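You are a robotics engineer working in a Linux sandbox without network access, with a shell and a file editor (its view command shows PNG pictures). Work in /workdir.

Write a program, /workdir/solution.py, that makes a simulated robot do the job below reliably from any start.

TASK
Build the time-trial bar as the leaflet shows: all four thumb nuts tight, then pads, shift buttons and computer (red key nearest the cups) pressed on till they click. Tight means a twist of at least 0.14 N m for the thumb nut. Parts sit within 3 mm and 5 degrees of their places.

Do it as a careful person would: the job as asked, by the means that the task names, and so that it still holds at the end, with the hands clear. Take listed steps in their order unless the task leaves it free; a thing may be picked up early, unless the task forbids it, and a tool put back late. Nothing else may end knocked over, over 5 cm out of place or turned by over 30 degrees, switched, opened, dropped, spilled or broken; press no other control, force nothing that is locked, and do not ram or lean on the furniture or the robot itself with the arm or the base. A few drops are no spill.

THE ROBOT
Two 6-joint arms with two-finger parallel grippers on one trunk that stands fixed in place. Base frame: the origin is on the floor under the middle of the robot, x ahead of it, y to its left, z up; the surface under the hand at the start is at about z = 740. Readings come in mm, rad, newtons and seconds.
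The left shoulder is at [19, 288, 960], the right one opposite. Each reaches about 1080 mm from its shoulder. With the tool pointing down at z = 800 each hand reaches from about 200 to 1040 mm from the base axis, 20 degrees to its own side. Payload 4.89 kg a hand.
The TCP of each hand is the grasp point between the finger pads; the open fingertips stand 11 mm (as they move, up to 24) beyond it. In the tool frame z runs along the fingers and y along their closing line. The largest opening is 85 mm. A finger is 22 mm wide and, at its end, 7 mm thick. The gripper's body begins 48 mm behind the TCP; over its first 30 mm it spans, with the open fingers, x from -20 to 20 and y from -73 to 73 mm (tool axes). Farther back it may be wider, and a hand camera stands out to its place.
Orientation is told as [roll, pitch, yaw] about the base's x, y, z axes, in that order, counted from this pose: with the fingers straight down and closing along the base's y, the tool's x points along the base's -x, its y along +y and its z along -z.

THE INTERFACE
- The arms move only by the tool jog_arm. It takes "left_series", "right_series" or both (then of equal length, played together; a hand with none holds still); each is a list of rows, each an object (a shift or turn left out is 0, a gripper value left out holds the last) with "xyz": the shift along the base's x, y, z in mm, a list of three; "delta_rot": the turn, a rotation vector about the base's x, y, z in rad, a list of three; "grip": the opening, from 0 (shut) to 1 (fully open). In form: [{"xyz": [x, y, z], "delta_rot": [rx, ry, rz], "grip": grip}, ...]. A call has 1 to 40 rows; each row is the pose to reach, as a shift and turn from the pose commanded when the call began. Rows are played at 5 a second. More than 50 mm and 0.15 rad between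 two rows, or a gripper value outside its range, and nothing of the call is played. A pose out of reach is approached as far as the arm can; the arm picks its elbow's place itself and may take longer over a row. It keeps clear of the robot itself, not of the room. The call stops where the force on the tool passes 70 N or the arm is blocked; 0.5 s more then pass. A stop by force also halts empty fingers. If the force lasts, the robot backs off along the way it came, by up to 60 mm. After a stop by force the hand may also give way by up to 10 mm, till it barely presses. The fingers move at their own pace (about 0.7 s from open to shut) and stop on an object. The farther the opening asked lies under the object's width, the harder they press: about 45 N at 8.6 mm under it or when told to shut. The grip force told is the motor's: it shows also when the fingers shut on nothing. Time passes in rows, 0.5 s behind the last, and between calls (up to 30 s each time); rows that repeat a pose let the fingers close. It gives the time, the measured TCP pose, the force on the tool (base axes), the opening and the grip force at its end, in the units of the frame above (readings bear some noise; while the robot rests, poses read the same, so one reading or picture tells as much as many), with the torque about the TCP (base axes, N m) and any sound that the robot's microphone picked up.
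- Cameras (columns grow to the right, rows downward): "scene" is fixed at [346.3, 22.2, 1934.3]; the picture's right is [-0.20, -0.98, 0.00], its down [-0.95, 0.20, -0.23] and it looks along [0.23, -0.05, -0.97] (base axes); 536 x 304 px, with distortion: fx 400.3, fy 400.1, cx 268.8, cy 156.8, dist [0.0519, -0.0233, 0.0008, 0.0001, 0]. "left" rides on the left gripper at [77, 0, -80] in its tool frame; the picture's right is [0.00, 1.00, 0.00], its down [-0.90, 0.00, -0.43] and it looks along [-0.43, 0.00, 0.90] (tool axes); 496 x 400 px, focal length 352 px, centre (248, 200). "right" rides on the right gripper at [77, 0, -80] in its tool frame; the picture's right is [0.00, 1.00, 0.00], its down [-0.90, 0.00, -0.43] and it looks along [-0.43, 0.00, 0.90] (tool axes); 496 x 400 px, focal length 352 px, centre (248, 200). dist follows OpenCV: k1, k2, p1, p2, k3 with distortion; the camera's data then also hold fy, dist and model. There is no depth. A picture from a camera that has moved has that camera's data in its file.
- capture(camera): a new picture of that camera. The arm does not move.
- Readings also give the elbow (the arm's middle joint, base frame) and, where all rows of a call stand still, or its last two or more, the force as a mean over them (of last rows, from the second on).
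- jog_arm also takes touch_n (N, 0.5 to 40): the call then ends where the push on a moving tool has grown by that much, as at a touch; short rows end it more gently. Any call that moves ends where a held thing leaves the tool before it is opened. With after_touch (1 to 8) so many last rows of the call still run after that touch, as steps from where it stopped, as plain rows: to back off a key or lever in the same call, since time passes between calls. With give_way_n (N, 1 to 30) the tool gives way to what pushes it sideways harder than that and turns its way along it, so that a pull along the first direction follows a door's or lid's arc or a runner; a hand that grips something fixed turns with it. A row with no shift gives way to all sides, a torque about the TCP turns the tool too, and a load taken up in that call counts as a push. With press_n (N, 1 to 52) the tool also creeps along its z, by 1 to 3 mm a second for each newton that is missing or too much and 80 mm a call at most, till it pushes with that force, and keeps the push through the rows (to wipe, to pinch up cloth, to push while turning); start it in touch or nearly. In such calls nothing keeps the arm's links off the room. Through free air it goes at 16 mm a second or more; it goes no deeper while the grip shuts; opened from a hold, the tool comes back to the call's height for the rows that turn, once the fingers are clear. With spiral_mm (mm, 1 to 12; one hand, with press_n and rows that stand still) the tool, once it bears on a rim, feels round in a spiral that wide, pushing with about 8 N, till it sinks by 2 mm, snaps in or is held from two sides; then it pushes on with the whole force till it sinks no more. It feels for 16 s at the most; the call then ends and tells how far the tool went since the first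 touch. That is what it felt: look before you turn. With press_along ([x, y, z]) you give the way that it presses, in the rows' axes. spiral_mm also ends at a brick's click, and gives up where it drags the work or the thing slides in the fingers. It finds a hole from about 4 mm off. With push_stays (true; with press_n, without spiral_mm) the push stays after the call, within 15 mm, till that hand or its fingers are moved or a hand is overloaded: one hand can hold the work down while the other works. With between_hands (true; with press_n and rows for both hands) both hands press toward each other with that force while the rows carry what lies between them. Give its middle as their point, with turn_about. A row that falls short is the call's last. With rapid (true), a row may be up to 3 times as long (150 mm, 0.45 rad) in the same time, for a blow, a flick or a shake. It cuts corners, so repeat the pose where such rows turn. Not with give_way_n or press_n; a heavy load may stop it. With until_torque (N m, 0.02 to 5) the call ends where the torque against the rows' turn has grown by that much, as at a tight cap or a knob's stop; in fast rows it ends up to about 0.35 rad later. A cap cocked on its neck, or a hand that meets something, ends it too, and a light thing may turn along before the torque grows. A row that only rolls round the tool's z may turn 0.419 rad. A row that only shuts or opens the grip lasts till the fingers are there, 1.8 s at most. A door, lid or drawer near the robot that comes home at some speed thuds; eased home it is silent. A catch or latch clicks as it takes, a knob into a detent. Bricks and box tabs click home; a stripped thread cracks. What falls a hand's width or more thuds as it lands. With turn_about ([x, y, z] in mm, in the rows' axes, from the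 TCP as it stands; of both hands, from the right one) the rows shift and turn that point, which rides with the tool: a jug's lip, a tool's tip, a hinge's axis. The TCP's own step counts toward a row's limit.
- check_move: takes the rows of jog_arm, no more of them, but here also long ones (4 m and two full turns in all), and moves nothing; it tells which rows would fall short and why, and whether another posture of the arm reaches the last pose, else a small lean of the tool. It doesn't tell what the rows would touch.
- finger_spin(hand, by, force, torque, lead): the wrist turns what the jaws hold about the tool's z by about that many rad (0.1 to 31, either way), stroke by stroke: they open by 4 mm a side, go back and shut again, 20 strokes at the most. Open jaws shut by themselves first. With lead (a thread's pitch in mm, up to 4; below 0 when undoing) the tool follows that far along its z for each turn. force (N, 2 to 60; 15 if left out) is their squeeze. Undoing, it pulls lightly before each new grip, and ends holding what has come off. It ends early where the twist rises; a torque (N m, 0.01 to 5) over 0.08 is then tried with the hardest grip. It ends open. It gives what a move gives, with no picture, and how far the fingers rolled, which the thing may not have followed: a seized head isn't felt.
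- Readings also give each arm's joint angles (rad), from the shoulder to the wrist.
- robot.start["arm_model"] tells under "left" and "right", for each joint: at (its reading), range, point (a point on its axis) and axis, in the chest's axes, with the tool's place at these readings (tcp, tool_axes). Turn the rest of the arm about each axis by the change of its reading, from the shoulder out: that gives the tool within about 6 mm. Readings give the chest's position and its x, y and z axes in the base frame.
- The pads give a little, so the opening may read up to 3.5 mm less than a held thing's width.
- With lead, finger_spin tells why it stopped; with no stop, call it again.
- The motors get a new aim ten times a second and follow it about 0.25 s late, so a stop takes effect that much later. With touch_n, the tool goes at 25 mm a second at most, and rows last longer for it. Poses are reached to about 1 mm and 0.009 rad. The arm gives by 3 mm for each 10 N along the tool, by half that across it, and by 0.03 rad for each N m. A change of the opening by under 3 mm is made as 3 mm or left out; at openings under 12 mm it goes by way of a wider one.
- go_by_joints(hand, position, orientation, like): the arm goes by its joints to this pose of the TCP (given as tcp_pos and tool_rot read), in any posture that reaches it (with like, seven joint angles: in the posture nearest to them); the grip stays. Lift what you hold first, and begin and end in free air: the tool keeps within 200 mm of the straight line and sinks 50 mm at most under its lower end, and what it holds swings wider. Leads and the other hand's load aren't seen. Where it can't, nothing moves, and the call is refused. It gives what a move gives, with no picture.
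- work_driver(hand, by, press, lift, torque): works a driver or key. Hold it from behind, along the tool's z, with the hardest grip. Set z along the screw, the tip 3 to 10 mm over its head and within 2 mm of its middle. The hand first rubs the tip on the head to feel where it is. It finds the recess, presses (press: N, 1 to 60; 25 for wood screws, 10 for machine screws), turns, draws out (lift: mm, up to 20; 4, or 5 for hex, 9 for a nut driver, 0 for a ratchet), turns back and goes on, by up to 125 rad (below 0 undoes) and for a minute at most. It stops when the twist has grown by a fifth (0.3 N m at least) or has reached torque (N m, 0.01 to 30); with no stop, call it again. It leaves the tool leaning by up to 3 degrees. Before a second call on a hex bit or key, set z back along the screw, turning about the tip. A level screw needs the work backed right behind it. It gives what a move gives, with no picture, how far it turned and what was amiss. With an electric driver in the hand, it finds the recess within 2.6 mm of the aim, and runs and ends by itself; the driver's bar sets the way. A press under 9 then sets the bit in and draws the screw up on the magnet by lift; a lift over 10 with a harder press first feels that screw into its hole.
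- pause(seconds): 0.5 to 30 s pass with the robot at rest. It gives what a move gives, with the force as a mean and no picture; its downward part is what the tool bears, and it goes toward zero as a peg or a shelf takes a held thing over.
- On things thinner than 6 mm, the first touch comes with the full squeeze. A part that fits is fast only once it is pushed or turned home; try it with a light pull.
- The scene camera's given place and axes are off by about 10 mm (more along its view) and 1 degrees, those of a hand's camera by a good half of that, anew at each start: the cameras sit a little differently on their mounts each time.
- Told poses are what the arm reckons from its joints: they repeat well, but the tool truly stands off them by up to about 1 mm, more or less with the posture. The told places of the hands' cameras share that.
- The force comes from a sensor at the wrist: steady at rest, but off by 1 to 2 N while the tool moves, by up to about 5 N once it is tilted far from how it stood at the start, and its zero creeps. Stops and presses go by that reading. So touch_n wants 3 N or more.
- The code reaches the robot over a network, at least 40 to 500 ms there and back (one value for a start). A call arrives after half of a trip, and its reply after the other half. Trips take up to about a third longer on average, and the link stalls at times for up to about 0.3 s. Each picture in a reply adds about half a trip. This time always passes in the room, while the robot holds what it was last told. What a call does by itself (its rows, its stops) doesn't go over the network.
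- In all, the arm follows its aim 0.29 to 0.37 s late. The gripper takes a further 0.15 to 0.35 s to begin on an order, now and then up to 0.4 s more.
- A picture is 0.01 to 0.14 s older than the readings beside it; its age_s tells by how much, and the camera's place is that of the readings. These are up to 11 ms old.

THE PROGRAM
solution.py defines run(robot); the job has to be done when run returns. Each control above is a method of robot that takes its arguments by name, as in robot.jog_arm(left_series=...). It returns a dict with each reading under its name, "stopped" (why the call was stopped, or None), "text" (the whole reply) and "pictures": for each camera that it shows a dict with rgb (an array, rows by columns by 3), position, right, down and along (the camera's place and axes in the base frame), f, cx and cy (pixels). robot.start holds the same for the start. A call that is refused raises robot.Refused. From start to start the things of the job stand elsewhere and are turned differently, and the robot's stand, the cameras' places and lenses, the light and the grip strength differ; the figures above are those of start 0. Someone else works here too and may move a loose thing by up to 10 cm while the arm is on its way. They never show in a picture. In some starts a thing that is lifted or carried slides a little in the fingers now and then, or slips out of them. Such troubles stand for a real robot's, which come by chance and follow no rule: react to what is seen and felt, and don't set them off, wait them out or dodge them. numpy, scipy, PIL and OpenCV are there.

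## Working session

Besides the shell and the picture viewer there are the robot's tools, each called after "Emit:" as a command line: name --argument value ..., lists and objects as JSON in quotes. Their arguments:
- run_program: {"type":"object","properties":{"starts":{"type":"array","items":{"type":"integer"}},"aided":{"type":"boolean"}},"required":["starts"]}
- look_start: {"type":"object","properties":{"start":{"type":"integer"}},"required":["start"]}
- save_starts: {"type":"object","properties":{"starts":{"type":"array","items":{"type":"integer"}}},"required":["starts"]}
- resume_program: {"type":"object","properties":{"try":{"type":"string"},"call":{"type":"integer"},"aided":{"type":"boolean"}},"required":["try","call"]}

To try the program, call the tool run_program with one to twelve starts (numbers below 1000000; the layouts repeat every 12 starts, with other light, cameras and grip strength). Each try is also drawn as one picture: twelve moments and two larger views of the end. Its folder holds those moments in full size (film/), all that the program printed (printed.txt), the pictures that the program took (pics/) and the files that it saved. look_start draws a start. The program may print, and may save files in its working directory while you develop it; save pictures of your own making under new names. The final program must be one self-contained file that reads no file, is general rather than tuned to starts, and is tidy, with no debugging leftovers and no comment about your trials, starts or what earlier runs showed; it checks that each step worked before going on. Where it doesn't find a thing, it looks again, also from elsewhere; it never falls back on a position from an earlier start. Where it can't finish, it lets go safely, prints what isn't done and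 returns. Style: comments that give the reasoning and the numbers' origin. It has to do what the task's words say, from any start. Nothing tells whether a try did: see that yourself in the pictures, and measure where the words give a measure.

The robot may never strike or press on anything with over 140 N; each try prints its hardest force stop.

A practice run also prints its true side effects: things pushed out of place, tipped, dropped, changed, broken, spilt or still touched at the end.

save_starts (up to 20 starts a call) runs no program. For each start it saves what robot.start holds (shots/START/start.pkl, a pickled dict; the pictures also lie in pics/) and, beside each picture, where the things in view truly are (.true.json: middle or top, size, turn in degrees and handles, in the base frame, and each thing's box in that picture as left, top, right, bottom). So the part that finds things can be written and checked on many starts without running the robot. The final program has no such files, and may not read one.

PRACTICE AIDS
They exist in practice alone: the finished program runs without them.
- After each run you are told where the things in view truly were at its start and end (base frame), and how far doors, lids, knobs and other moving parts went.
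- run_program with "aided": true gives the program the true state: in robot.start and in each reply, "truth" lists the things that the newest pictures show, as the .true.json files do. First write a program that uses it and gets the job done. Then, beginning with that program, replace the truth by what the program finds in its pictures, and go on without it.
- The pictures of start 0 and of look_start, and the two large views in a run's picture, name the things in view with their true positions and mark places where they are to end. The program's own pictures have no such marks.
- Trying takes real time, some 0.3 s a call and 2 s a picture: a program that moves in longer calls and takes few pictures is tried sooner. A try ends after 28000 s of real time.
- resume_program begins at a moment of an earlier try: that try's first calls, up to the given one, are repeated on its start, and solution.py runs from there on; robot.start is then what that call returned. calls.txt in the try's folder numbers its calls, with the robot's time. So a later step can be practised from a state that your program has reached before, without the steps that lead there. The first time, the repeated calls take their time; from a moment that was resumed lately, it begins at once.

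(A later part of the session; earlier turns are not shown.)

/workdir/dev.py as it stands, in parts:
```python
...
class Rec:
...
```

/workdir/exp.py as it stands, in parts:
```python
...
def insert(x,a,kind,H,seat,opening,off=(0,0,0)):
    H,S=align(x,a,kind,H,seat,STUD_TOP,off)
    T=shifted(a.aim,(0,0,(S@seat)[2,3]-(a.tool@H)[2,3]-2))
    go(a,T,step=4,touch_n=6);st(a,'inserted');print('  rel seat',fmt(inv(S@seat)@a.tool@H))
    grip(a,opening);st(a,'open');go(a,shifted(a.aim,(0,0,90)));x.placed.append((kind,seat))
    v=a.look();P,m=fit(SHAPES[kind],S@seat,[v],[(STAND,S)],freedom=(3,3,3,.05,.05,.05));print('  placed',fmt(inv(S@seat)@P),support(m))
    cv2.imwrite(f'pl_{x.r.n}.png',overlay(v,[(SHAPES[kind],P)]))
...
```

```bash
cd /workdir; cat src/g_scene.py src/h_look.py
```

```text
# ---------------------------------------------------------------------------------------------
# The scene: what is known of the room and of where each part is
# ---------------------------------------------------------------------------------------------

REACH_LOW, REACH_HIGH = (180.0, -950.0), (1280.0, 950.0)    # nothing beyond can meet a hand


def overlaps(shape, where, things):
    return room_around(apply(where, shape.inside), np.zeros(len(shape.inside)), things, 1.0) < 0


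def key_forward(views, where):
    """Whether the computer's red key shows at its front end, rather than at the back as modelled."""
    key = grid((-27, -24), (-8, 0, 8), (18,))
    back, front = (sum(view.sample(view.tint("red"), view.project(apply(where, key * [sign, 1, 1]))[None]).sum()
                       for view in views) for sign in (1, -1))
    return front > back


class Part:
    def __init__(self, kind):
        self.kind = kind
        self.pose = None        # where it lies loose; None while it is held, mounted or missing
        self.seat = None        # its place on the stand, once it is mounted
        self.last = None        # where it was last known to be
        self.held = False

    @property
    def middle(self):
        return apply(self.pose, self.kind.shape.bounds.mean(0))

    def lose(self, near):
        self.pose, self.held, self.last = None, False, np.r_[near[:2], TABLE_Z]


class Scene:
    def __init__(self, arms):
        self.arms = arms
        self.parts = [Part(kind) for kind in KINDS for _ in kind.seats]
        self.leaflets, self.walls, self.clutter = [], [], []
        self.parked = {}        # each arm's body at its resting place
        self.decoys = []        # kinds and places at which a close look showed something else
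        self.low, self.high = np.array(REACH_LOW), np.array(REACH_HIGH)     # the table's corners

    def loose(self, kind=None):
        return [p for p in self.parts if p.pose is not None and kind in (None, p.kind)]

    def missing(self, kind=None):
        return [p for p in self.parts if p.pose is None and p.seat is None and not p.held and kind in (None, p.kind)]

    def built(self, arm):
        if arm.stand is None:
            return []
        return [(STAND, arm.stand)] + [(p.kind.shape, arm.stand @ p.seat) for p in self.parts if p.seat is not None]

    def shapes(self, arm, but=None):
        """All things of known shape, which may hide others in a picture."""
        return self.built(arm) + self.leaflets + [(p.kind.shape, p.pose) for p in self.loose() if p is not but]

    def fixed(self, arm):
        return self.clutter + self.walls + [body for other, body in self.parked.items() if other is not arm]

    def space(self, arm, but=None):
        return Space(arm, self.shapes(arm, but) + self.fixed(arm))

    def space_ahead(self, arm, part):
        """The space as it will be when it is this part's turn."""
        step = KINDS.index(part.kind)
        built = [(kind.shape, arm.stand @ seat) for kind in KINDS[:step + 1] for seat in kind.seats]
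        later = [(p.kind.shape, p.pose) for p in self.loose() if p is not part and KINDS.index(p.kind) >= step]
        return Space(arm, [(STAND, arm.stand)] + built + later + self.leaflets + self.fixed(arm))

    def find_stand(self, views):
        table = TableMap(views, [], (300, -400), (1000, 400))
        found = table.search(*pattern(STAND, "black"), np.radians(np.arange(-45, 46, 3)), 1)
        return found[0][1] if found and found[0][0] > 0.2 else None

    def find_leaflets(self, views):
        arm = self.arms[0]
        known = self.built(arm)
        table = TableMap(views, known, (arm.stand[0, 3] + 100, -1200), (REACH_HIGH[0], 1200))
        found = []
        for side in (1, -1):
            for score, guess in table.search(*leaflet_corner(side), np.radians(np.arange(-15, 16, 1.5)), 2):
                belief, where = examine(LEAFLET, "white", guess, views, known, reaches=(12, 8, 4, 2))
                found.append((score * belief, where))
        self.leaflets = []
        for merit, where in sorted(found, key=lambda entry: -entry[0]):
            if merit > 0.11 and not overlaps(LEAFLET, where, self.shapes(arm)):
                self.leaflets.append((LEAFLET, where))

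    def find_edges(self, views):
        """The table's edges. A wall is assumed on each but the front one."""
        arm = self.arms[0]
        table = TableMap(views, self.shapes(arm), REACH_LOW, REACH_HIGH)
        self.walls = []
        for axis, corner, sign in ((0, self.low, -1), (0, self.high, 1), (1, self.low, -1), (1, self.high, 1)):
            span = (self.low[0], self.high[0]) if axis else arm.stand[1, 3] + np.array([-600, 600])
            edge = table.long_line(axis, span, arm.stand[axis, 3] + sign * np.array([280, 1500]))
            if edge is not None:
                corner[axis] = edge
                if (axis, sign) != (0, -1):
                    extent = [(-2000, 2000), (-2000, 2000), (0, 2500)]
                    extent[axis] = (edge, edge + sign * 1000)
                    self.walls.append((Body([box(*extent)]), np.eye(4)))

    def find_clutter(self, views):
        table = TableMap(views, self.shapes(self.arms[0]), self.low, self.high)
        self.clutter = [(Body([solid]), np.eye(4)) for solid in table.clutter(self.low + 25, self.high - 25)]

    def judge(self, kind, guess, views, known):
        """How credible a part of this kind is near the guess, and its pose there."""
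        belief, where = examine(kind.shape, kind.colour, guess, views, known)
        if kind.name == "computer" and key_forward(best_views(views, kind.shape, where, known, 2), where):
            belief, where = examine(kind.shape, kind.colour, where @ flat(0, 0, 0, np.pi), views, known)
        return belief, where

    def find_parts(self, views, least, low=REACH_LOW, high=REACH_HIGH):
        """Looks for the missing parts between two corners. Returns those found, with their merits."""
        arm = views[-1].arm
        known = self.shapes(arm)
        table = TableMap(views, known, np.maximum(low, self.low - 30), np.minimum(high, self.high + 30))
        guesses, found = [], {}
        for kind in KINDS:
            if self.missing(kind):
                # Steps of yaw that move the far end by 5 mm.
                yaws = np.arange(0, 2 * np.pi / kind.symmetry, min(0.13, 5 / kind.radius)) if kind.symmetry < 12 else [0]
                for score, guess in table.search(*pattern(kind.shape, kind.colour), yaws, len(self.missing(kind)) + 5):
                    belief, where = self.judge(kind, guess, views, known)
                    if belief > 0.5 and not any(k is kind and norm(at - where[:3, 3]) < 10 for k, at in self.decoys):
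                        guesses.append((score * belief, kind, where))
        for merit, kind, where in sorted(guesses, key=lambda entry: -entry[0]):
            if merit > least and self.missing(kind) and not overlaps(kind.shape, where, self.shapes(arm)):
                part = min(self.missing(kind), key=lambda p: np.inf if p.last is None else norm(p.last - where[:3, 3]))
                part.pose, found[part] = where, merit
                note("  found", kind.name, merit, where)
        return found


# ---------------------------------------------------------------------------------------------
# Looking round
# ---------------------------------------------------------------------------------------------

SURVEY_Z = 1080.0       # over everything on the table, and low enough to make out a thumb nut
# x, y to the arm's own side, yaw towards that side in degrees. Till the walls are known, the
# forearm has to stay within the shoulder's width, which it does up to y = 280.
INNER_LOOKS = [(380, 200, 0), (430, 260, 90), (760, 260, 90), (640, 150, 0), (760, 260, -90), (740, 120, -160),
               (480, 270, -90)]
OUTER_LOOKS = [(740, 0), (600, 90), (420, 0)]
# Places in the stand's frame and yaws: turning the hand tells the camera's offset from the stand's.
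STAND_LOOKS = [((-60, 0, 320), 0), ((50, 0, 220), 90), ((50, 0, 220), 0), ((50, 0, 220), -90)]
SURE = 0.4              # the merit above which a find needs no second look


def tool_down(at, yaw=0.0):
    return flat(*at, np.radians(yaw)) @ pose(turn=DOWN)


class Lookout:
    """Moves the arms about, one at a time, and keeps the scene up to date."""

    def __init__(self, robot):
        self.arms = [Arm(robot, "left"), Arm(robot, "right")]
        self.scene = Scene(self.arms)
        self.busy = None        # the arm that is away from its resting place

    def go(self, arm, goal, load=None, but=None):
        """Takes the hand to a pose in free air. Returns False if there is no way."""
        if self.busy not in (None, arm):
            self.park(self.busy)
        rows = self.scene.space(arm, but).route(goal, load or Load(FULL_GAP))
        if rows is None:
            return False
        self.busy = arm
        arm.travel(rows, None if load and load.holds else (load.gap if load else FULL_GAP))
        return True

    def park(self, arm):
        for y in (450, 380, 280) if self.scene.walls else (280,):
            if self.go(arm, tool_down((300, arm.side * y, 1200)), Load(arm.gap)):
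                self.scene.parked[arm], self.busy = arm.body(), None
                return
        raise Trouble(f"the {arm.name} arm finds no way to its resting place")

    def arms_for(self, place):
        """Both arms, the one on that side of the stand first."""
        return self.arms[::1 if place[1] > self.arms[0].stand[1, 3] else -1]

    def inner_views(self, lower=0):
        return [arm.look() for arm in self.arms for x, y, yaw in INNER_LOOKS
                if self.go(arm, tool_down((x, arm.side * y, SURVEY_Z - lower), arm.side * yaw))]

    def outer_views(self):
        views = []
        for arm in self.arms[::-1]:
            # The forearm stands out by 200 mm. With no wall seen on its side, the hand goes no
            # farther than the inner views have shown the table to be open.
            edge = (self.scene.high if arm.side > 0 else -self.scene.low)[1]
            for x, yaw in OUTER_LOOKS:
                if self.go(arm, tool_down((x, arm.side * min(edge - 205, 560), SURVEY_Z), arm.side * yaw)):
                    views.append(arm.look())
        return views

    def survey(self):
        scene = self.scene
        for arm in self.arms:
            self.park(arm)
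        views = self.inner_views()
        stand = scene.find_stand(views)
        if stand is None:
            views += self.inner_views(lower=50)
            stand = scene.find_stand(views)
        if stand is None:
            raise Trouble("the stand is not to be seen")
        for arm in self.arms:
            arm.stand = stand
        for arm in self.arms[::-1]:
            views += [arm.look() for at, yaw in STAND_LOOKS if self.go(arm, tool_down(apply(stand, at), yaw))]
            arm.stand, matches = fit(STAND, stand, [view for view in views if view.arm is arm],
                                     freedom=(30, 30, 1, 0.002, 0.002, 0.3),
                                     reaches=(20, 14, 10, 6, 4, 3, 2, 1.5, 1.5), calibrate=True)
            note("stand", arm.name, arm.stand, arm.camera_error, support(matches))
            if support(matches) < 0.5:
                raise Trouble(f"the {arm.name} camera can't be matched to the stand")
        scene.find_leaflets(views)
        scene.find_edges(views)
        views += self.outer_views()
        scene.find_leaflets(views)
        note("room", scene.low - stand[:2, 3], scene.high - stand[:2, 3], len(scene.leaflets))
        # Parts that are found no longer confuse the search for those that they hide.
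        scene.find_parts(views, SURE)
        for _ in range(3):
            doubtful = scene.find_parts(views, 0.15) if scene.missing() else {}
            scene.find_clutter(views)
            if all([self.confirm(part, views) for part in doubtful]):
                break

    def look_at(self, arms, shape, where, but, distance, unlike=(), first=None):
        """A new view of a shape, from where most of it shows and from another side than before."""
        target = apply(where, shape.bounds.mean(0))
        for arm in arms:
            others = self.scene.shapes(arm, but)

            def worth(tool):
                repeats = sum(gap_between(tool, view.tool)[1] < 1.2 for view in unlike)
                return (min(Sight(arm, tool, FULL_GAP).share(shape, where, others), 0.7) - 0.3 * repeats
                        + 0.25 * (tool is first) - 0.03 * gap_between(arm.aim if first is None else first, tool)[1])
            tools = [*viewpoints(target, distance), *viewpoints(target, distance + 70)]
            for tool in sorted(tools if first is None else [first] + tools, key=worth, reverse=True):
                if self.go(arm, tool):
                    return [arm.look()]
        return []

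    def confirm(self, part, views):
        """Takes a close look at a doubtful find, and drops it if it is something else."""
        close = []
        for _ in range(2):
            close += self.look_at(self.arms_for(part.middle), part.kind.shape, part.pose, part, 210, close)
            if close:
                belief, where = self.scene.judge(part.kind, part.pose, close, self.scene.shapes(close[-1].arm, part))
                note("  confirm", part.kind.name, belief, where)
                if belief > 0.65:
                    part.pose = where
                    break
        else:
            self.scene.decoys.append((part.kind, part.pose[:3, 3]))
            part.pose = None
        views += close
        return part.pose is not None

    def inspect(self, arm, part, first):
        """Looks at a part just before it is taken. Returns whether it still lies where it was known."""
        scene, kind, before, middle = self.scene, part.kind, part.pose, part.middle
        views = []
        for _ in range(2):
            views += self.look_at([arm], kind.shape, before, part, 220, views, None if views else first)
            if not views:
                raise Trouble(f"there is no way to look at the {kind.name}")
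            belief, where = scene.judge(kind, before, views, scene.shapes(arm, part))
            note("  inspect", kind.name, belief, inv(before) @ where)
            keep(views[-1], [(kind.shape, where)], "inspect")
            if belief > 0.7:
                part.pose = where
                return True
            # Someone may have moved it by up to 100 mm.
            part.lose(middle)
            if part in scene.find_parts(views, 0.3, middle[:2] - 130 - kind.radius, middle[:2] + 130 + kind.radius):
                return norm(part.middle - middle) < 5
            part.pose = before
        if belief > 0.55:
            part.pose = where
            return True
        part.lose(middle)
        return False

    def hunt(self, part):
        """Looks for a missing part: round where it was last, then all over the table."""
        scene, views = self.scene, []

        def find(*corners):
            if views:
                for found, merit in scene.find_parts(views, 0.15, *corners).items():
                    if merit < SURE:
                        self.confirm(found, views)
            return part.pose is not None

        if part.last is not None:
            for _ in range(2):
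                for _ in range(2):
                    views += self.look_at(self.arms_for(part.last), part.kind.shape, pose(part.last), None, 340, views)
                if find(part.last[:2] - 300, part.last[:2] + 300):
                    return
        views += self.inner_views() + self.outer_views()
        if find():
            return
        # What lies under the bar shows only from low down.
        stand = self.arms[0].stand
        for y in (-110, 110):
            place, low = apply(stand, (0, y, 0)), []
            for _ in range(3):
                low += self.look_at(self.arms_for(place), part.kind.shape, pose(place), None, 240, low)
            views += low
        find(stand[:2, 3] - 300, stand[:2, 3] + 300)
```

```bash
cd /workdir; cat src/i_build.py
```

```text
# ---------------------------------------------------------------------------------------------
# Building
# ---------------------------------------------------------------------------------------------

TOUCH = 6.0             # N; the force reading wanders by 2 N while the tool moves
TIGHT = 0.22            # N m; half as much again as the 0.14 asked, for the sensor's error
PITCH = 1.0             # mm; the M6 thread
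ATTEMPTS = 8


class Grasp(NamedTuple):
    arm: Arm
    hold: Hold
    held: np.ndarray        # the part's pose in the tool frame
    opening: float
    way_in: list            # waypoints from the grasp outwards, for the empty hand
    way_out: list           # the same for the hand with the part
    room: float


def release_gap(hold):
    """Openings under 12 mm are made by way of a wider one, which may not have room."""
    return max(hold.width + 6, 14)


def plan_grasp(space, kind, where, tool, hold):
    """The grasp with the tool at this pose, or None if hand or part would not keep clear."""
    if space.posture([tool]) is None:
        return None
    held = inv(tool) @ where
    with_part = Space(space.arm, space.things + [(kind.shape, where)])
    for opening in (hold.width + 14, release_gap(hold) + 1):
        hand = Load(opening)
        room = min(with_part.room([tool], hand) + 0.5, space.room([tool], hand), space.room([tool], Load(hold.width)))
        if room > 2 and hand.over_table(tool) > 0.5:
            way_in = with_part.way_out(tool, hand, backwards(tool))
            way_out = way_in and space.way_out(tool, Load(hold.width, kind, held), lifts(tool))
            if way_out:
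                return Grasp(space.arm, hold, held, opening, way_in, way_out, room)
    return None


def best_grasp(spaces, kind, where, suits):
    """The plainest grasp for which suits(arm, hold, held) gives a cost rather than None."""
    options = []
    for rank, space in enumerate(spaces):
        for tool, hold, pitch in grasps(kind, where):
            if pitch == 0 or not getattr(suits, "upright", False):
                turn = abs(wrap(yaw_of(tool) - np.pi))
                options.append((3 * rank + 4 * pitch + 0.3 * turn + (0 if hold.seats else 1), space, tool, hold))
    best, least = None, np.inf
    for cost, space, tool, hold in sorted(options, key=lambda option: option[0]):
        if cost >= least:
            break
        grasp = plan_grasp(space, kind, where, tool, hold)
        further = suits(space.arm, hold, grasp.held) if grasp else None
        if further is not None:
            cost += further + 0.4 * max(0, 8 - grasp.room) + 0.5 * (len(grasp.way_out) > 1)
            if cost < least:
                best, least = grasp, cost
    return best


class Builder(Lookout):
    def __init__(self, robot):
        super().__init__(robot)
        self.carried = None     # the part in the hand and its grasp

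    # ---- Choosing ----

    def seat_turn(self, arm, kind, seat, hold, held):
        """The turn of the seat at which the hand fits best, with its cost; None if there is none."""
        step = KINDS.index(kind)
        built = [(k.shape, arm.stand @ s) for k in KINDS[:step + 1] for s in k.seats if s is not seat]
        space = Space(arm, [(STAND, arm.stand)] + built + self.scene.leaflets + self.scene.fixed(arm))
        options = []
        for turned in kind.alike(seat):
            tool = arm.stand @ turned @ inv(held)
            # With the camera on the robot's side the studs and the holes show best.
            options.append((abs(wrap(yaw_of(tool) - np.pi)), turned, tool))
        for cost, turned, tool in sorted(options, key=lambda option: option[0]):
            # The fingers fit between pad and cup with 1 mm to spare, so no room is asked for.
            if space.room([tool], Load(release_gap(hold))) > -1 and space.posture([at_height(tool, OVERHEAD), tool]) is not None:
                return cost, turned
        return None

    def seating_grasp(self, part, seat, spaces, where):
        def suits(arm, hold, held):
            turn = hold.seats and self.seat_turn(arm, part.kind, seat, hold, held)
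            return 2 * turn[0] if turn else None
        suits.upright = True
        return best_grasp(spaces, part.kind, where, suits) if tilt_of(where) < 0.1 else None

    def spaces(self, part):
        return [self.scene.space(arm, part) for arm in self.arms_for(part.middle)]

    def will_be_free(self, part, where):
        """Whether the part, lying so, can be taken for its seat when its turn comes."""
        spaces = [self.scene.space_ahead(arm, part) for arm in self.arms_for(where[:3, 3])]
        return self.seating_grasp(part, part.kind.seats[0], spaces, where) is not None

    def spots(self, part, near):
        """Some upright poses on free table from which the part will be easy to take, the nearest first."""
        scene, kind, arm = self.scene, part.kind, self.arms[0]
        things = scene.space(arm, part).things
        low, high = scene.low + 60, scene.high - 60
        places = grid(*(np.arange(a, b, 30) for a, b in zip(low, high)))
        # The ground within 150 mm of the bar is kept free, as the hand needs it.
        offset = abs(apply(inv(arm.stand), level(places, TABLE_Z))[:, :2] - (50, 0))
        places = places[np.any(offset > (170, 260), axis=1) & (offset[:, 1] < 450)]
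        found = []
        for x, y in places[norm(places - near[:2]).argsort()]:
            for yaw in np.arange(0, 2 * np.pi / kind.symmetry, np.pi / 4):
                where = flat(x, y, TABLE_Z, yaw) @ pose((-kind.shape.bounds[:, 0].mean(), 0, 0))
                points = apply(where, kind.skin)
                if (np.all(points[:, :2] > low - 20) and room_around(points, np.zeros(len(points)), things, 31) > 30
                        and self.will_be_free(part, where)):
                    found.append(where)
            if len(found) >= 12 / kind.symmetry + 2:
                break
        return found

    def spot_for(self, arm, part, spots, hold, held):
        """The tool pose that sets the part down on the first spot where the hand fits, or None."""
        space = self.scene.space(arm, part)
        for spot in spots:
            tools = [where @ inv(held) for where in part.kind.alike(spot)]
            for tool in sorted(tools, key=lambda tool: gap_between(arm.aim, tool)[1]):
                hand = Load(release_gap(hold) + 4)
                if (hand.over_table(tool) > 0 and space.posture([tool]) is not None and space.room([tool], hand) > 8
                        and space.way_out(tool, Load(hold.width, part.kind, held), lifts(tool)[:1])
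                        and space.way_out(tool, hand, backwards(tool)[:1])):
                    return tool
        return None

    # ---- Taking and setting down ----

    def load(self):
        part, grasp = self.carried
        return Load(grasp.hold.width, part.kind, grasp.held)

    def check_hold(self):
        """The pads give, so the opening reads up to 3.5 mm under the width; empty, it reads 0."""
        part, grasp = self.carried
        if not max(grasp.hold.width - 4, 1.2) < grasp.arm.gap < grasp.hold.width + 2.5:
            raise Trouble(f"the {part.kind.name} is not in the fingers as it should be")

    def take(self, part, grasp):
        """Picks the part up. Returns False, with nothing touched, if a close look calls for a new plan."""
        arm, kind = grasp.arm, part.kind
        if not self.inspect(arm, part, grasp.way_in[-1]):
            return False
        tool = part.pose @ inv(grasp.held)
        grasp = plan_grasp(self.scene.space(arm, part), kind, part.pose, tool, grasp.hold)
        if grasp is None:
            return False
        note("  take", kind.name, arm.name, grasp.hold, "tilt", np.degrees(np.pi - tilt_of(tool)), "room", grasp.room, len(grasp.way_out))
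        outside, hand = grasp.way_in[-1], Load(grasp.opening)
        if gap_between(arm.aim, outside)[0] > 12 or gap_between(arm.aim, outside)[1] > 0.1:
            if not self.go(arm, outside, hand):
                raise Trouble(f"there is no way to the {kind.name}")
        # The fingers take up to a second to come to their opening.
        arm.travel([outside @ pose((3, 3, 0), (0, 0, 0.03))] + [outside] * 4, grasp.opening)
        free = arm.read("force")
        if arm.play(arm.rows_through([tool], 5), touch_n=TOUCH):
            arm.relax(free)
            if gap_between(tool, arm.tool)[0] > 2.5:
                raise Trouble(f"the hand met something on its way to the {kind.name}")
        arm.grip(0)
        note("  gripped", arm.gap, arm.read("grip_force"), arm.read("force") - free, inv(tool) @ arm.tool)
        # The fingers centre the part; along them it stays where it lay.
        offset = (inv(tool) @ arm.tool)[:3, 3] * [1, 0, 1]
        self.carried = part, grasp._replace(held=shifted(grasp.held, -offset))
        try:
            self.check_hold()
        except Trouble:
            self.carried = None
            arm.grip(grasp.opening)
            raise
        part.pose, part.held = None, True
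        way = [shifted(waypoint, arm.aim[:3, 3] - tool[:3, 3]) for waypoint in grasp.way_out]
        arm.travel(arm.rows_through(way, 8))
        self.check_hold()
        return True

    def carry(self, goal):
        part, grasp = self.carried
        if not self.go(grasp.arm, goal, self.load()):
            raise Trouble(f"there is no way to carry the {part.kind.name}")
        self.check_hold()

    def measure_hold(self):
        """Looks how the part sits in the fingers, where it may have slid. Returns the view."""
        part, grasp = self.carried
        view, shape = grasp.arm.look(), part.kind.shape
        # Along and about the tool's axes; the pads leave a part free only in their own plane.
        firm, slid = (3, 1, 1.5, 0.01, 0.02, 0.015), (10, 1, 10, 0.01, 0.3, 0.015)
        tries = [(np.eye(4), firm), (np.eye(4), slid)]
        tries += [(pose((x, 0, z), (0, pitch, 0)), slid) for x, z, pitch in grid((-8, 0, 8), (0, 5), (0, -0.15, 0.15, -0.35, 0.35))[1:]]
        best, held = 0.0, None
        pinch = pose(apply(grasp.held, grasp.hold.centre))
        for k, (slide, freedom) in enumerate(tries):
            where, matches = fit(shape, view.tool @ pinch @ slide @ inv(pinch) @ grasp.held, [view], freedom=freedom,
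                                 reaches=(10, 6, 3, 2, 2), about=inv(grasp.held) @ pinch)
            if support(matches) > best + 0.04:
                best, held = support(matches), inv(view.tool) @ where
            if best > 0.7 and k > 0:
                break
        note("  held", best, k, None if held is None else inv(pinch) @ held @ inv(grasp.held) @ pinch)
        if best < 0.45:
            keep(view, [(shape, view.tool @ grasp.held)], "badhold")
            raise Trouble(f"the {part.kind.name} can't be made out in the fingers")
        self.carried = part, grasp._replace(held=held)
        return view

    def let_go(self, free):
        """Opens the fingers just enough and draws them back. Returns the part and its pose."""
        part, grasp = self.carried
        arm = grasp.arm
        arm.relax(free)
        where = arm.tool @ grasp.held
        arm.grip(release_gap(grasp.hold))
        self.carried, part.held = None, False
        return part, where

    def draw_back(self, arm):
        arm.travel(arm.rows_through([arm.aim @ pose((0, 0, -25))], 8) + [arm.aim @ pose((0, 0, -65))])

    def set_down(self, spots):
        part, grasp = self.carried
        arm = grasp.arm
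        tool = self.spot_for(arm, part, spots, grasp.hold, grasp.held)
        if tool is None:
            raise Trouble(f"there is no free spot for the {part.kind.name}")
        self.carry(shifted(tool, (0, 0, 35)))
        free = arm.read("force")
        arm.play(arm.rows_through([shifted(tool, (0, 0, 5))], 5) + steps(shifted(tool, (0, 0, 5)), shifted(tool, (0, 0, -8)), 1.5, 1), touch_n=4)
        self.check_hold()
        part, where = self.let_go(free)
        note("  set down", where)
        part.pose = flat(*where[:2, 3], TABLE_Z, yaw_of(where))
        self.draw_back(arm)

    def set_aside(self, part):
        """Moves a part to where it is easy to take. Returns False if no hand can get at it."""
        spots = self.spots(part, part.middle)
        grasp = best_grasp(self.spaces(part), part.kind, part.pose,
                           lambda arm, hold, held: None if self.spot_for(arm, part, spots, hold, held) is None else 0)
        note("set aside", part.kind.name, part.pose, len(spots), grasp is not None)
        if grasp and self.take(part, grasp):
            self.set_down(spots)
        return grasp is not None

    # ---- Mounting ----

    def line_up(self, seat):
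        """Brings the part 3 mm over its entry, by pictures that show it together with the stand."""
        part, grasp = self.carried
        arm, kind, stand = grasp.arm, part.kind, grasp.arm.stand
        over = at_height(seat, kind.entry + 3)
        for look in range(4):
            view = self.measure_hold()
            held = self.carried[1].held
            others = [(kind.shape, view.tool @ held)] + self.scene.built(arm)[1:]
            stand = fit(STAND, arm.stand, [view], others, freedom=(1, 1, 0.5, 0.002, 0.002, 0.003), reaches=(4, 2, 1.5))[0]
            off = inv(stand @ over) @ view.tool @ held
            note("  line up", off, "stand", inv(arm.stand @ over) @ stand @ over)
            keep(view, [(kind.shape, view.tool @ held), (STAND, stand)], "lineup")
            if self.seat_turn(arm, kind, self.plain(seat), grasp.hold, held) is None:
                raise Trouble(f"the {kind.name} has slid too far in the fingers")
            if look and norm(off[:2, 3]) < 0.35 and abs(off[2, 3]) < 1.5 and gap_between(np.eye(4), off)[1] < 0.02:
                break
            arm.exactly(stand @ over @ inv(held))
        return stand

    def height(self, stand):
        """How high the underside of the held part is on the stand."""
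        grasp = self.carried[1]
        return (inv(stand) @ grasp.arm.tool @ grasp.held)[2, 3]

    def lower(self, stand, seat):
        """Lowers the part till it bears, feeling for the way in if it catches."""
        part, grasp = self.carried
        arm, kind = grasp.arm, part.kind
        start, height = arm.aim, self.height(stand)
        # Slowly where it may meet something, as a stop takes 0.3 s.
        levels = [*np.arange(height - 1.3, kind.entry - 3, -1.3), *np.arange(kind.entry - 3, seat[2, 3] + 3, -4)]
        levels += [*np.arange(min(seat[2, 3] + 3, levels[-1] - 1.3), seat[2, 3] - 5, -1.3)]
        arm.play([shifted(start, (0, 0, z - height)) for z in levels], touch_n=TOUCH)
        self.check_hold()
        note("  lowered", self.height(stand) - seat[2, 3], arm.read("force"), arm.reading["stopped"], arm.heard)
        home = kind.entry - 3 if kind.fastening != "stack" else seat[2, 3] + 1.2
        if kind.name == "computer":
            home = kind.entry + 1
        if self.height(stand) > home:
            arm.play([arm.aim] * 3, press_n=14, spiral_mm=2.5, press_along=[0, 0, -1])
            self.check_hold()
            note("  felt", self.height(stand) - seat[2, 3], arm.read("force"), arm.reading["stopped"], arm.heard)
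        return self.height(stand) <= home

    def screw_tight(self, arm):
        """Spins the nut between the fingers down till the twist rises."""
        for _ in range(5):
            reading = arm.call("finger_spin", hand=arm.name, by=31, lead=PITCH, torque=TIGHT)
            note("  spin", reading.get("fingers rolled"), arm.tool[2, 3] - TABLE_Z, reading["stopped"], arm.heard)
            if reading["stopped"]:
                return "twist" in reading["stopped"]
        return False

    def press_till_click(self, arm):
        """Push fits take up to 45 N; no more is used than this one needs."""
        for force in range(12, 53, 8):
            if arm.heard:
                break
            arm.play([arm.aim] * 6, press_n=force, press_along=[0, 0, -1])
            note("  press", force, arm.tool[2, 3] - TABLE_Z, arm.read("force"), arm.heard)
        return bool(arm.heard)

    def plain(self, seat):
        return next(s for kind in KINDS for s in kind.seats if kind is self.carried[0].kind and norm((s - seat)[:3, 3]) < 1)

    def put_on(self, seat):
        part, grasp = self.carried
        arm, kind = grasp.arm, part.kind
        turned = self.seat_turn(arm, kind, seat, grasp.hold, grasp.held)[1]
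        self.carry(arm.stand @ at_height(turned, max(kind.entry + 22, STUD_TOP + 22)) @ inv(grasp.held))
        for _ in range(3):
            stand = self.line_up(turned)
            free, arm.heard = arm.read("force"), ""
            if self.lower(stand, turned):
                break
            arm.relax(free)
            arm.travel(arm.rows_through([shifted(arm.aim, (0, 0, kind.entry + 8 - self.height(stand)))], 5))
        else:
            raise Trouble(f"the {kind.name} doesn't go onto its seat")
        if kind.fastening == "click" and not self.press_till_click(arm):
            arm.relax(free)
            raise Trouble(f"the {kind.name} doesn't click home")
        if kind.fastening == "screw":
            arm.relax(free)
            self.carried, part.held, part.seat = None, False, seat
            if not self.screw_tight(arm):
                raise Trouble("a thumb nut doesn't come tight")
        else:
            note("  let go", inv(stand @ turned) @ self.let_go(free)[1])
            part.seat = seat
        self.draw_back(arm)
        view = arm.look()
        belief, where = examine(kind.shape, kind.colour, stand @ seat, [view], [t for t in self.scene.built(arm) if norm((t[1] - arm.stand @ seat)[:3, 3]) > 0.5],
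                                (2, 2, 2, 0.02, 0.02, 0.03))
        note("  seated", belief, inv(stand @ seat) @ where)
        keep(view, [(kind.shape, where)], "seated")

    def recover(self):
        """Gets the hand free and empty after something went wrong."""
        arm = self.busy
        if arm is None:
            return
        if self.carried:
            part, grasp = self.carried
            if arm.gap < min(grasp.hold.width / 3, 4) and arm.gap < 1.2:
                part.lose(arm.tool[:3, 3])
                self.carried = None
        load = self.load() if self.carried else Load(arm.gap)
        moves = lifts(arm.aim) if self.carried else backwards(arm.aim)
        if arm.aim[2, 3] < OVERHEAD:
            way = self.scene.space(arm).way_out(arm.aim, load, moves) or [arm.aim @ pose((0, 0, -70))]
            arm.travel(arm.rows_through(way, 10))
        if self.carried:
            self.set_down(self.spots(self.carried[0], arm.tool[:3, 3]))

    def mount(self, kind, seat):
        """One try at filling a seat, or at what has to be done first. Returns whether it is filled."""
        scene = self.scene
        if not scene.loose(kind):
            self.hunt(scene.missing(kind)[0])
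            if not scene.loose(kind):
                raise Trouble(f"a {kind.name} is not to be found")
        # What the growing bar would shut in is fetched out while that can still be done.
        for part in scene.loose():
            if part.kind is not kind and part.pose is not None and not self.will_be_free(part, part.pose):
                self.set_aside(part)
        place = apply(self.arms[0].stand, seat[:3, 3])
        parts = sorted(scene.loose(kind), key=lambda part: norm(part.middle - place - (0, 4 * seat[1, 3], 0)))
        for part in parts:
            grasp = self.seating_grasp(part, seat, self.spaces(part), part.pose)
            if grasp:
                if not self.take(part, grasp):
                    return False
                self.put_on(seat)
                return True
        if not any(self.set_aside(part) for part in parts):
            neighbours = sorted(scene.loose(), key=lambda other: norm(other.middle - parts[0].middle))
            if not any(self.set_aside(other) for other in neighbours[1:4]):
                raise Trouble(f"no hand can get at the {kind.name}")
        return False

    def fill(self, kind, seat):
        for _ in range(ATTEMPTS):
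            try:
                if self.mount(kind, seat):
                    return
            except Trouble as trouble:
                print(f"Trying again: {trouble}.")
                note("  state", self.busy and (self.busy.tool, self.busy.gap, self.busy.read("force")))
                self.recover()
        raise Trouble(f"the {kind.name} could not be mounted")

    def build(self):
        self.survey()
        for kind in KINDS:
            for seat in kind.seats:
                if not any(part.seat is seat for part in self.scene.parts):
                    note("STEP", kind.name, seat[:3, 3])
                    checkpoint(self)
                    self.fill(kind, seat)


def run(robot):
    builder = Builder(robot)
    try:
        builder.build()
        print("The bar is built.")
    except Trouble as trouble:
        print(f"Not done: {trouble}.")
    if builder.busy:
        builder.park(builder.busy)
```

```bash
cd /workdir; cat dev.py; echo ------; cat t29.py; echo ------; cat t27.py; echo -----; cat sv.py; cat /tmp/bash_jobs.1000/78ae5bc1a234/stdout | tail -40
```

```text
import pickle,time,glob,os
for _f in sorted(glob.glob('/workdir/src/*.py')): exec(compile(open(_f).read(),_f,'exec'))
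np.set_printoptions(precision=2,suppress=True,linewidth=160)
rad=np.radians;deg=np.degrees
def fmt(T): return f"{T[:3,3].round(2)} {deg(Rotation.from_matrix(T[:3,:3]).as_euler('xyz')).round(2)}"
def overlay(v,items,sc=2,crop=False,g=.7,flip=True):
    im=cv2.resize((255*(v.rgb[:,:,::-1]/255.)**g).astype(np.uint8),None,fx=sc,fy=sc,interpolation=cv2.INTER_CUBIC);al=[]
    for sh,T in items:
        idx,_=sh.edges_seen(apply(inv(T),v.camera[:3,3]));uv=(v.project(apply(T,sh.points[idx]))+.5)*sc-.5;al.append(uv)
        for a in uv:
            if abs(a).max()<1e4: cv2.circle(im,(int(a[0]*8),int(a[1]*8)),6,(0,255,0),-1,cv2.LINE_AA,3)
    if crop:
        uv=np.vstack(al);lo=np.maximum(uv.min(0)-30,0).astype(int);hi=(uv.max(0)+30).astype(int);im=im[lo[1]:hi[1],lo[0]:hi[0]]
    return np.ascontiguousarray(im[::-1,::-1]) if flip else im
def stack(rows,f='/workdir/v/a.png'):
    R=[]
    for r in rows:
        H=max(i.shape[0] for i in r);R.append(np.hstack([cv2.copyMakeBorder(i,0,H-i.shape[0],0,4,0) for i in r]))
    W=max(i.shape[1] for i in R);cv2.imwrite(f,np.vstack([cv2.copyMakeBorder(i,0,4,0,W-i.shape[1],0) for i in R]))
def sheet(ims,cols,f='/workdir/v/a.png'): stack([ims[i:i+cols] for i in range(0,len(ims),cols)],f)
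def truth_pose(t):
    kind={'tall red riser':'red riser','short silver riser':'silver riser','blue bridge':'bridge','bar extension':'extension','white arm cup':'cup','thumb nut':'thumb nut','grey arm pad':'pad','orange shift button':'shift button','bike computer':'computer'}.get(t['name'])
    if kind is None: return None,None
    T=flat(*t['centre'][:2],740,rad(t['yaw']+90))@pose(({'bridge':-33,'extension':-62}.get(kind,0),0,0))
    return kind,T
def toolat(x,y,z,yaw=0,pitch=0): return pose((x,y,z),Rotation.from_euler('xyz',(0,-pitch,yaw)).as_matrix()@DOWN)
class FakeArm:
    def __init__(s): s.gap=85;s.camera_error=np.eye(4)

KIND={k.name:k for k in KINDS}
SHAPES={k.name:k.shape for k in KINDS}

_T0=time.time();_R=[None]
class Rec:
    def __init__(s,r): s.r=r;s.start=r.start;s.n=0;s.Refused=r.Refused;s.t=0;_R[0]=s
    def __getattr__(s,k):
        def f(**kw):
            s.n+=1;o=getattr(s.r,k)(**kw);s.t=o.get('time',s.t);return o
        return f
def _f(x):
    if isinstance(x,np.ndarray) and x.shape==(4,4): return fmt(x)
    if isinstance(x,(float,np.floating)): return f'{x:.2f}'
    if isinstance(x,Hold): return f'hold{np.round(x.centre).tolist()}'
    if isinstance(x,tuple): return ' '.join(map(_f,x))
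    return str(x)[:110]
def note(*a):
    line=(f'[{_R[0].n} {_R[0].t:.0f}s] ' if _R[0] else '')+' '.join(map(_f,a))
    if _R[0]: open('log.txt','a').write(line+'\n')
    else: print(line)
def keep(view,items,tag):
    if _R[0]: cv2.imwrite(f'k{_R[0].n:04d}_{tag}.jpg',overlay(view,items,sc=1.5))
def state(b):
    sc=b.scene
    return dict(model=b.arms[0].robot.start['arm_model'],chest={k:b.arms[0].robot.start[k] for k in('chest position','chest axes')},lens=[a.lens for a in b.arms],stand=[a.stand for a in b.arms],err=[a.camera_error for a in b.arms],bias=[a.tcp_bias for a in b.arms],
      parts=[(p.pose,None if p.seat is None else [i for i,s in enumerate(p.kind.seats) if s is p.seat][0],p.last) for p in sc.parts],leaflets=[T for _,T in sc.leaflets],walls=[b.corners for b,_ in sc.walls],clutter=[b.corners for b,_ in sc.clutter],low=sc.low,high=sc.high,
      parked={a.name:[s.corners for s in bd.solids] for a,(bd,_) in sc.parked.items()},busy=b.busy and b.busy.name)
def checkpoint(b):
    if _R[0]: pickle.dump(state(b),open(f'cp{_R[0].n}.pkl','wb'))
def restore(b,s):
    sc=b.scene;I=np.eye(4)
    for a,S,e in zip(b.arms,s['stand'],s['err']): a.stand=S;a.camera_error=e
    for a,e in zip(b.arms,s.get('bias',())): a.tcp_bias=e;a.aim=a.tool
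    for p,(T,i,last) in zip(sc.parts,s['parts']): p.pose=T;p.seat=None if i is None else p.kind.seats[i];p.last=last
    sc.leaflets=[(LEAFLET,T) for T in s['leaflets']];sc.walls=[(Body([c]),I) for c in s['walls']];sc.clutter=[(Body([c]),I) for c in s['clutter']];sc.low=s['low'];sc.high=s['high']
    for a in b.arms:
        if a.name in s.get('parked',{}): sc.parked[a]=(Body(s['parked'][a.name]),I)
        if s.get('busy')==a.name: b.busy=a
def resumed(robot,f):
    s=pickle.load(open(f,'rb'));r=Rec(robot);r.start=dict(robot.start);r.start['arm_model']=s['model'];r.start.update(s['chest']);r.start['pictures']=dict(zip(('left','right'),s['lens']));r.n=int(f.split('cp')[-1][:-4])
    return r,s
------
# offline planning check on surveyed scenes
from t27 import *
class R: pass
for n in map(int,sys.argv[1:]):
    R.start=pickle.load(open(f'/workdir/shots/{n}/start.pkl','rb'));b=Builder(R);s=pickle.load(open(f'v/scene{n}.pkl','rb'))
    s['parts']=[(T,None,None) for T in s['poses']];s['clutter']=[c for c in s['clutter'] if c[:,1].mean()<s['stand'][0][1,3]-450 and c[:,0].mean()<s['stand'][0][0,3]+180];restore(b,s);sc=b.scene
    t0=time.time();print('==',n)
    def aside(p):
        t=time.time();sp=b.spots(p,p.middle)
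        g=best_grasp(b.spaces(p),p.kind,p.pose,lambda a,h,held:None if b.spot_for(a,p,sp,h,held) is None else 0)
        print('   aside',p.kind.name,(p.pose[:2,3]-b.arms[0].stand[:2,3]).round(),len(sp),g and (g.arm.name,np.round(g.hold.centre).tolist(),round(180-deg(tilt_of(p.pose@inv(g.held)))),round(float(g.room),1),len(g.way_out)),round(time.time()-t,1))
        if g: p.pose=b.spot_for(g.arm,p,sp,g.hold,g.held)@g.held
        return g
    for k in KINDS:
        for seat in k.seats:
            for p in sc.loose():
                if p.kind is not k and not b.will_be_free(p,p.pose): aside(p)
            for tries in range(3):
                g=None
                for p in sorted(sc.loose(k),key=lambda p:-p.middle[1]*np.sign(seat[1,3])):
                    g=b.seating_grasp(p,seat,b.spaces(p),p.pose)
                    if g: break
                if g: break
                any(aside(p) for p in sc.loose(k))
            if g is None: print('   FAIL',k.name)
            else:
                c=b.seat_turn(g.arm,k,seat,g.hold,g.held)[0]
                if g.room<5 or len(g.way_out)>1 or c>.1: print('   ',k.name,g.arm.name,'room',round(g.room,1),'open',g.opening-g.hold.width,(g.way_out[-1]-p.pose@inv(g.held))[:3,3].round(),'seatyaw',round(deg(c)))
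            p.pose=None;p.seat=seat
    print('   t',round(time.time()-t0))
------
from sv import *
import sys,gc
def mk(n):
    class R: start=pickle.load(open(f'/workdir/shots/{n}/start.pkl','rb'))
    return [Arm(R,h) for h in('left','right')]
if __name__=='__main__':
  for n in map(int,sys.argv[1:]):
    t0=time.time();A=mk(n);sc=Scene(A);d=pickle.load(open(f'runs/015_start{n}/shots.pkl','rb'));V=[]
    for h,t,p in d['shots']:
        v=View(p,A[h=='right']);v.tag=(h,t);V.append(v)
    S=sc.find_stand([v for v in V if v.tag[1]<7])
    for a in A:
        a.stand,m=fit(STAND,S,[v for v in V if v.arm is a and v.tag[1]<11],freedom=(30,30,1,.002,.002,.3),reaches=(20,14,10,6,4,3,2,1.5,1.5),calibrate=True)
    print('==',n);sc.find_leaflets(V);sc.find_edges(V);t1=time.time()
    sc.find_parts(V,.4);sc.missing() and sc.find_parts(V,.15);t2=time.time()
    sc.find_clutter(V)
    TR=[truth_pose(t) for t in truth(n)]
    print('   unmatched truth',[(kk,U[:2,3]) for kk,U in TR if min([norm(p.pose[:2,3]-U[:2,3]) for p in sc.loose() if p.kind.name==kk]+[99])>4],'t',round(t1-t0),round(t2-t1),round(time.time()-t2))
    im=mosaic(V,h=8,cell=2.2,x0=200,x1=1200,y0=-950,y1=700)
    for b,_ in sc.clutter:
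        c=b.corners;uv=np.c_[(700-c[:,1])/2.2,(1200-c[:,0])/2.2].astype(np.int32);h=c[:,2].max()-740
        cv2.polylines(im,[cv2.convexHull(uv)],True,(255,0,255) if h>45 else (0,255,0));cv2.putText(im,str(int(h)),tuple(uv.mean(0).astype(int)-[8,0]),0,.3,(0,255,255))
    cv2.imwrite(f'v/c{n}.png',im)
    pickle.dump(dict(stand=[a.stand for a in A],err=[a.camera_error for a in A],poses=[p.pose for p in sc.parts],leaflets=[T for _,T in sc.leaflets],walls=[b.corners for b,_ in sc.walls],clutter=[b.corners for b,_ in sc.clutter],low=sc.low,high=sc.high),open(f'v/scene{n}.pkl','wb'))
    del V,sc,d;gc.collect()
-----
from dev import *
import json
def load(n,run='012'):
    d=pickle.load(open(f'/workdir/runs/{run}_start{n}/shots.pkl','rb'))
    arms={'left':FakeArm(),'right':FakeArm()}
    vs=[]
    for h,t,p in d['shots']:
        v=View(p,arms[h]);v.tag=(h,t);vs.append(v)
    return arms,vs
def truth(n):
    out=[]
    for c in ('scene','left','right'):
        for t in json.load(open(f'/workdir/shots/{n}/pics/000_{c}.true.json'))['things']:
            if not any(u['centre']==t['centre'] for u in out): out.append(t)
    return out
def silhouette(v,things):
    m=np.zeros(v.rgb.shape[:2],np.uint8)
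    for sh,T in things:
        for s in sh.solids:
            q=apply(inv(v.camera)@T,s.corners)
            if (q[:,2]>3).sum()<3: continue
            uv=v.focal*q[:,:2]/np.maximum(q[:,2:],3)+v.centre
            cv2.fillConvexPoly(m,cv2.convexHull(uv.round().astype(np.int32)),1)
    return m
def mosaic(vs,h=0,cell=2.,x0=150,x1=1250,y0=-950,y1=750):
    X,Y=np.meshgrid(np.arange(x1,x0,-cell),np.arange(y1,y0,-cell),indexing='ij');P=np.dstack([X,Y,np.full_like(X,740+h)])
    L=[]
    for v in vs:
        uv=v.project(P);m=cv2.dilate(silhouette(v,[v.fingers]),np.ones((9,9)))
        uvf=np.clip(uv,-5,5000).astype(np.float32)
        ok=cv2.remap(1-m,uvf[...,0],uvf[...,1],cv2.INTER_NEAREST)>0
        im=v.sample(v.rgb,uv).astype(np.float32);im[~ok]=np.nan;L.append(im)
    import warnings;warnings.simplefilter('ignore')
    return np.nan_to_num(np.nanmedian(L,0)).astype(np.uint8)[:,:,::-1].copy()
```

```bash
cd /workdir; cp solution.py survey_test.py; cat > solution.py <<'E'
import sys
sys.path.insert(0,'/workdir')
import dev
def run(robot):
    dev.run(dev.Rec(robot))
E
python -c "import dev"
```

```text
(no output)
```

Emit:
run_program --starts '[9]'

```text
start 9: the program ran to its end; ended at 650 s after 294 calls; force stops 0; side effects: tt cup0 is still touched; picture: runs/016_start9/film.png
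truly, at the start (base frame, mm): tall red riser middle [514.0, 75.0, 750.0], turned -24.0 degrees; tall red riser middle [448.0, -175.0, 750.0], turned -127.0 degrees; short silver riser middle [768.0, 246.0, 745.0], turned -145.0 degrees; short silver riser middle [751.0, -470.0, 745.0], turned 88.0 degrees; blue bridge middle [744.0, -10.0, 746.0], turned -88.0 degrees; bar extension middle [505.0, 334.0, 782.0], turned 57.0 degrees; bar extension middle [750.0, -262.0, 782.0], turned -96.0 degrees; white arm cup middle [823.0, 362.0, 750.0], turned 159.0 degrees; white arm cup middle [537.0, -285.0, 750.0], turned -96.0 degrees; thumb nut middle [517.0, 151.0, 746.0], turned 8.0 degrees; thumb nut middle [536.0, -204.0, 746.0], turned 23.0 degrees; grey arm pad middle [657.0, 125.0, 750.0], turned -100.0 degrees; orange shift button middle [700.0, 320.0, 752.0], turned -66.0 degrees; thumb nut middle [444.0, -277.0, 746.0], turned 28.0 degrees; thumb nut middle [713.0, -128.0, 746.0], turned -8.0 degrees; grey arm pad middle [710.0, -356.0, 750.0], turned -70.0 degrees
truly, at the end (base frame, mm): tall red riser middle [600.0, -41.0, 830.0], turned -90.0 degrees; tall red riser middle [601.0, 70.0, 830.0], turned -90.0 degrees; short silver riser middle [600.0, 70.0, 845.0], turned -90.0 degrees; short silver riser middle [600.0, -40.0, 845.0], turned 90.0 degrees; blue bridge middle [633.0, 15.0, 856.0], turned -90.0 degrees; bar extension middle [667.0, 71.0, 898.0], turned -90.0 degrees; bar extension middle [667.0, -42.0, 898.0], turned -91.0 degrees; white arm cup middle [300.0, 487.0, 1164.0], turned 90.0 degrees; white arm cup middle [537.0, -285.0, 750.0], turned -96.0 degrees; thumb nut middle [517.0, 151.0, 746.0], turned 8.0 degrees; thumb nut middle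 [536.0, -204.0, 746.0], turned 23.0 degrees; grey arm pad middle [657.0, 125.0, 750.0], turned -100.0 degrees; orange shift button middle [700.0, 320.0, 752.0], turned -66.0 degrees; thumb nut middle [444.0, -277.0, 746.0], turned 28.0 degrees; thumb nut middle [713.0, -128.0, 746.0], turned -8.0 degrees; grey arm pad middle [710.0, -356.0, 750.0], turned -70.0 degrees
Trying again: the cup can't be made out in the fingers.
Trying again: the cup has slid too far in the fingers.
Not done: there is no free spot for the cup.
```

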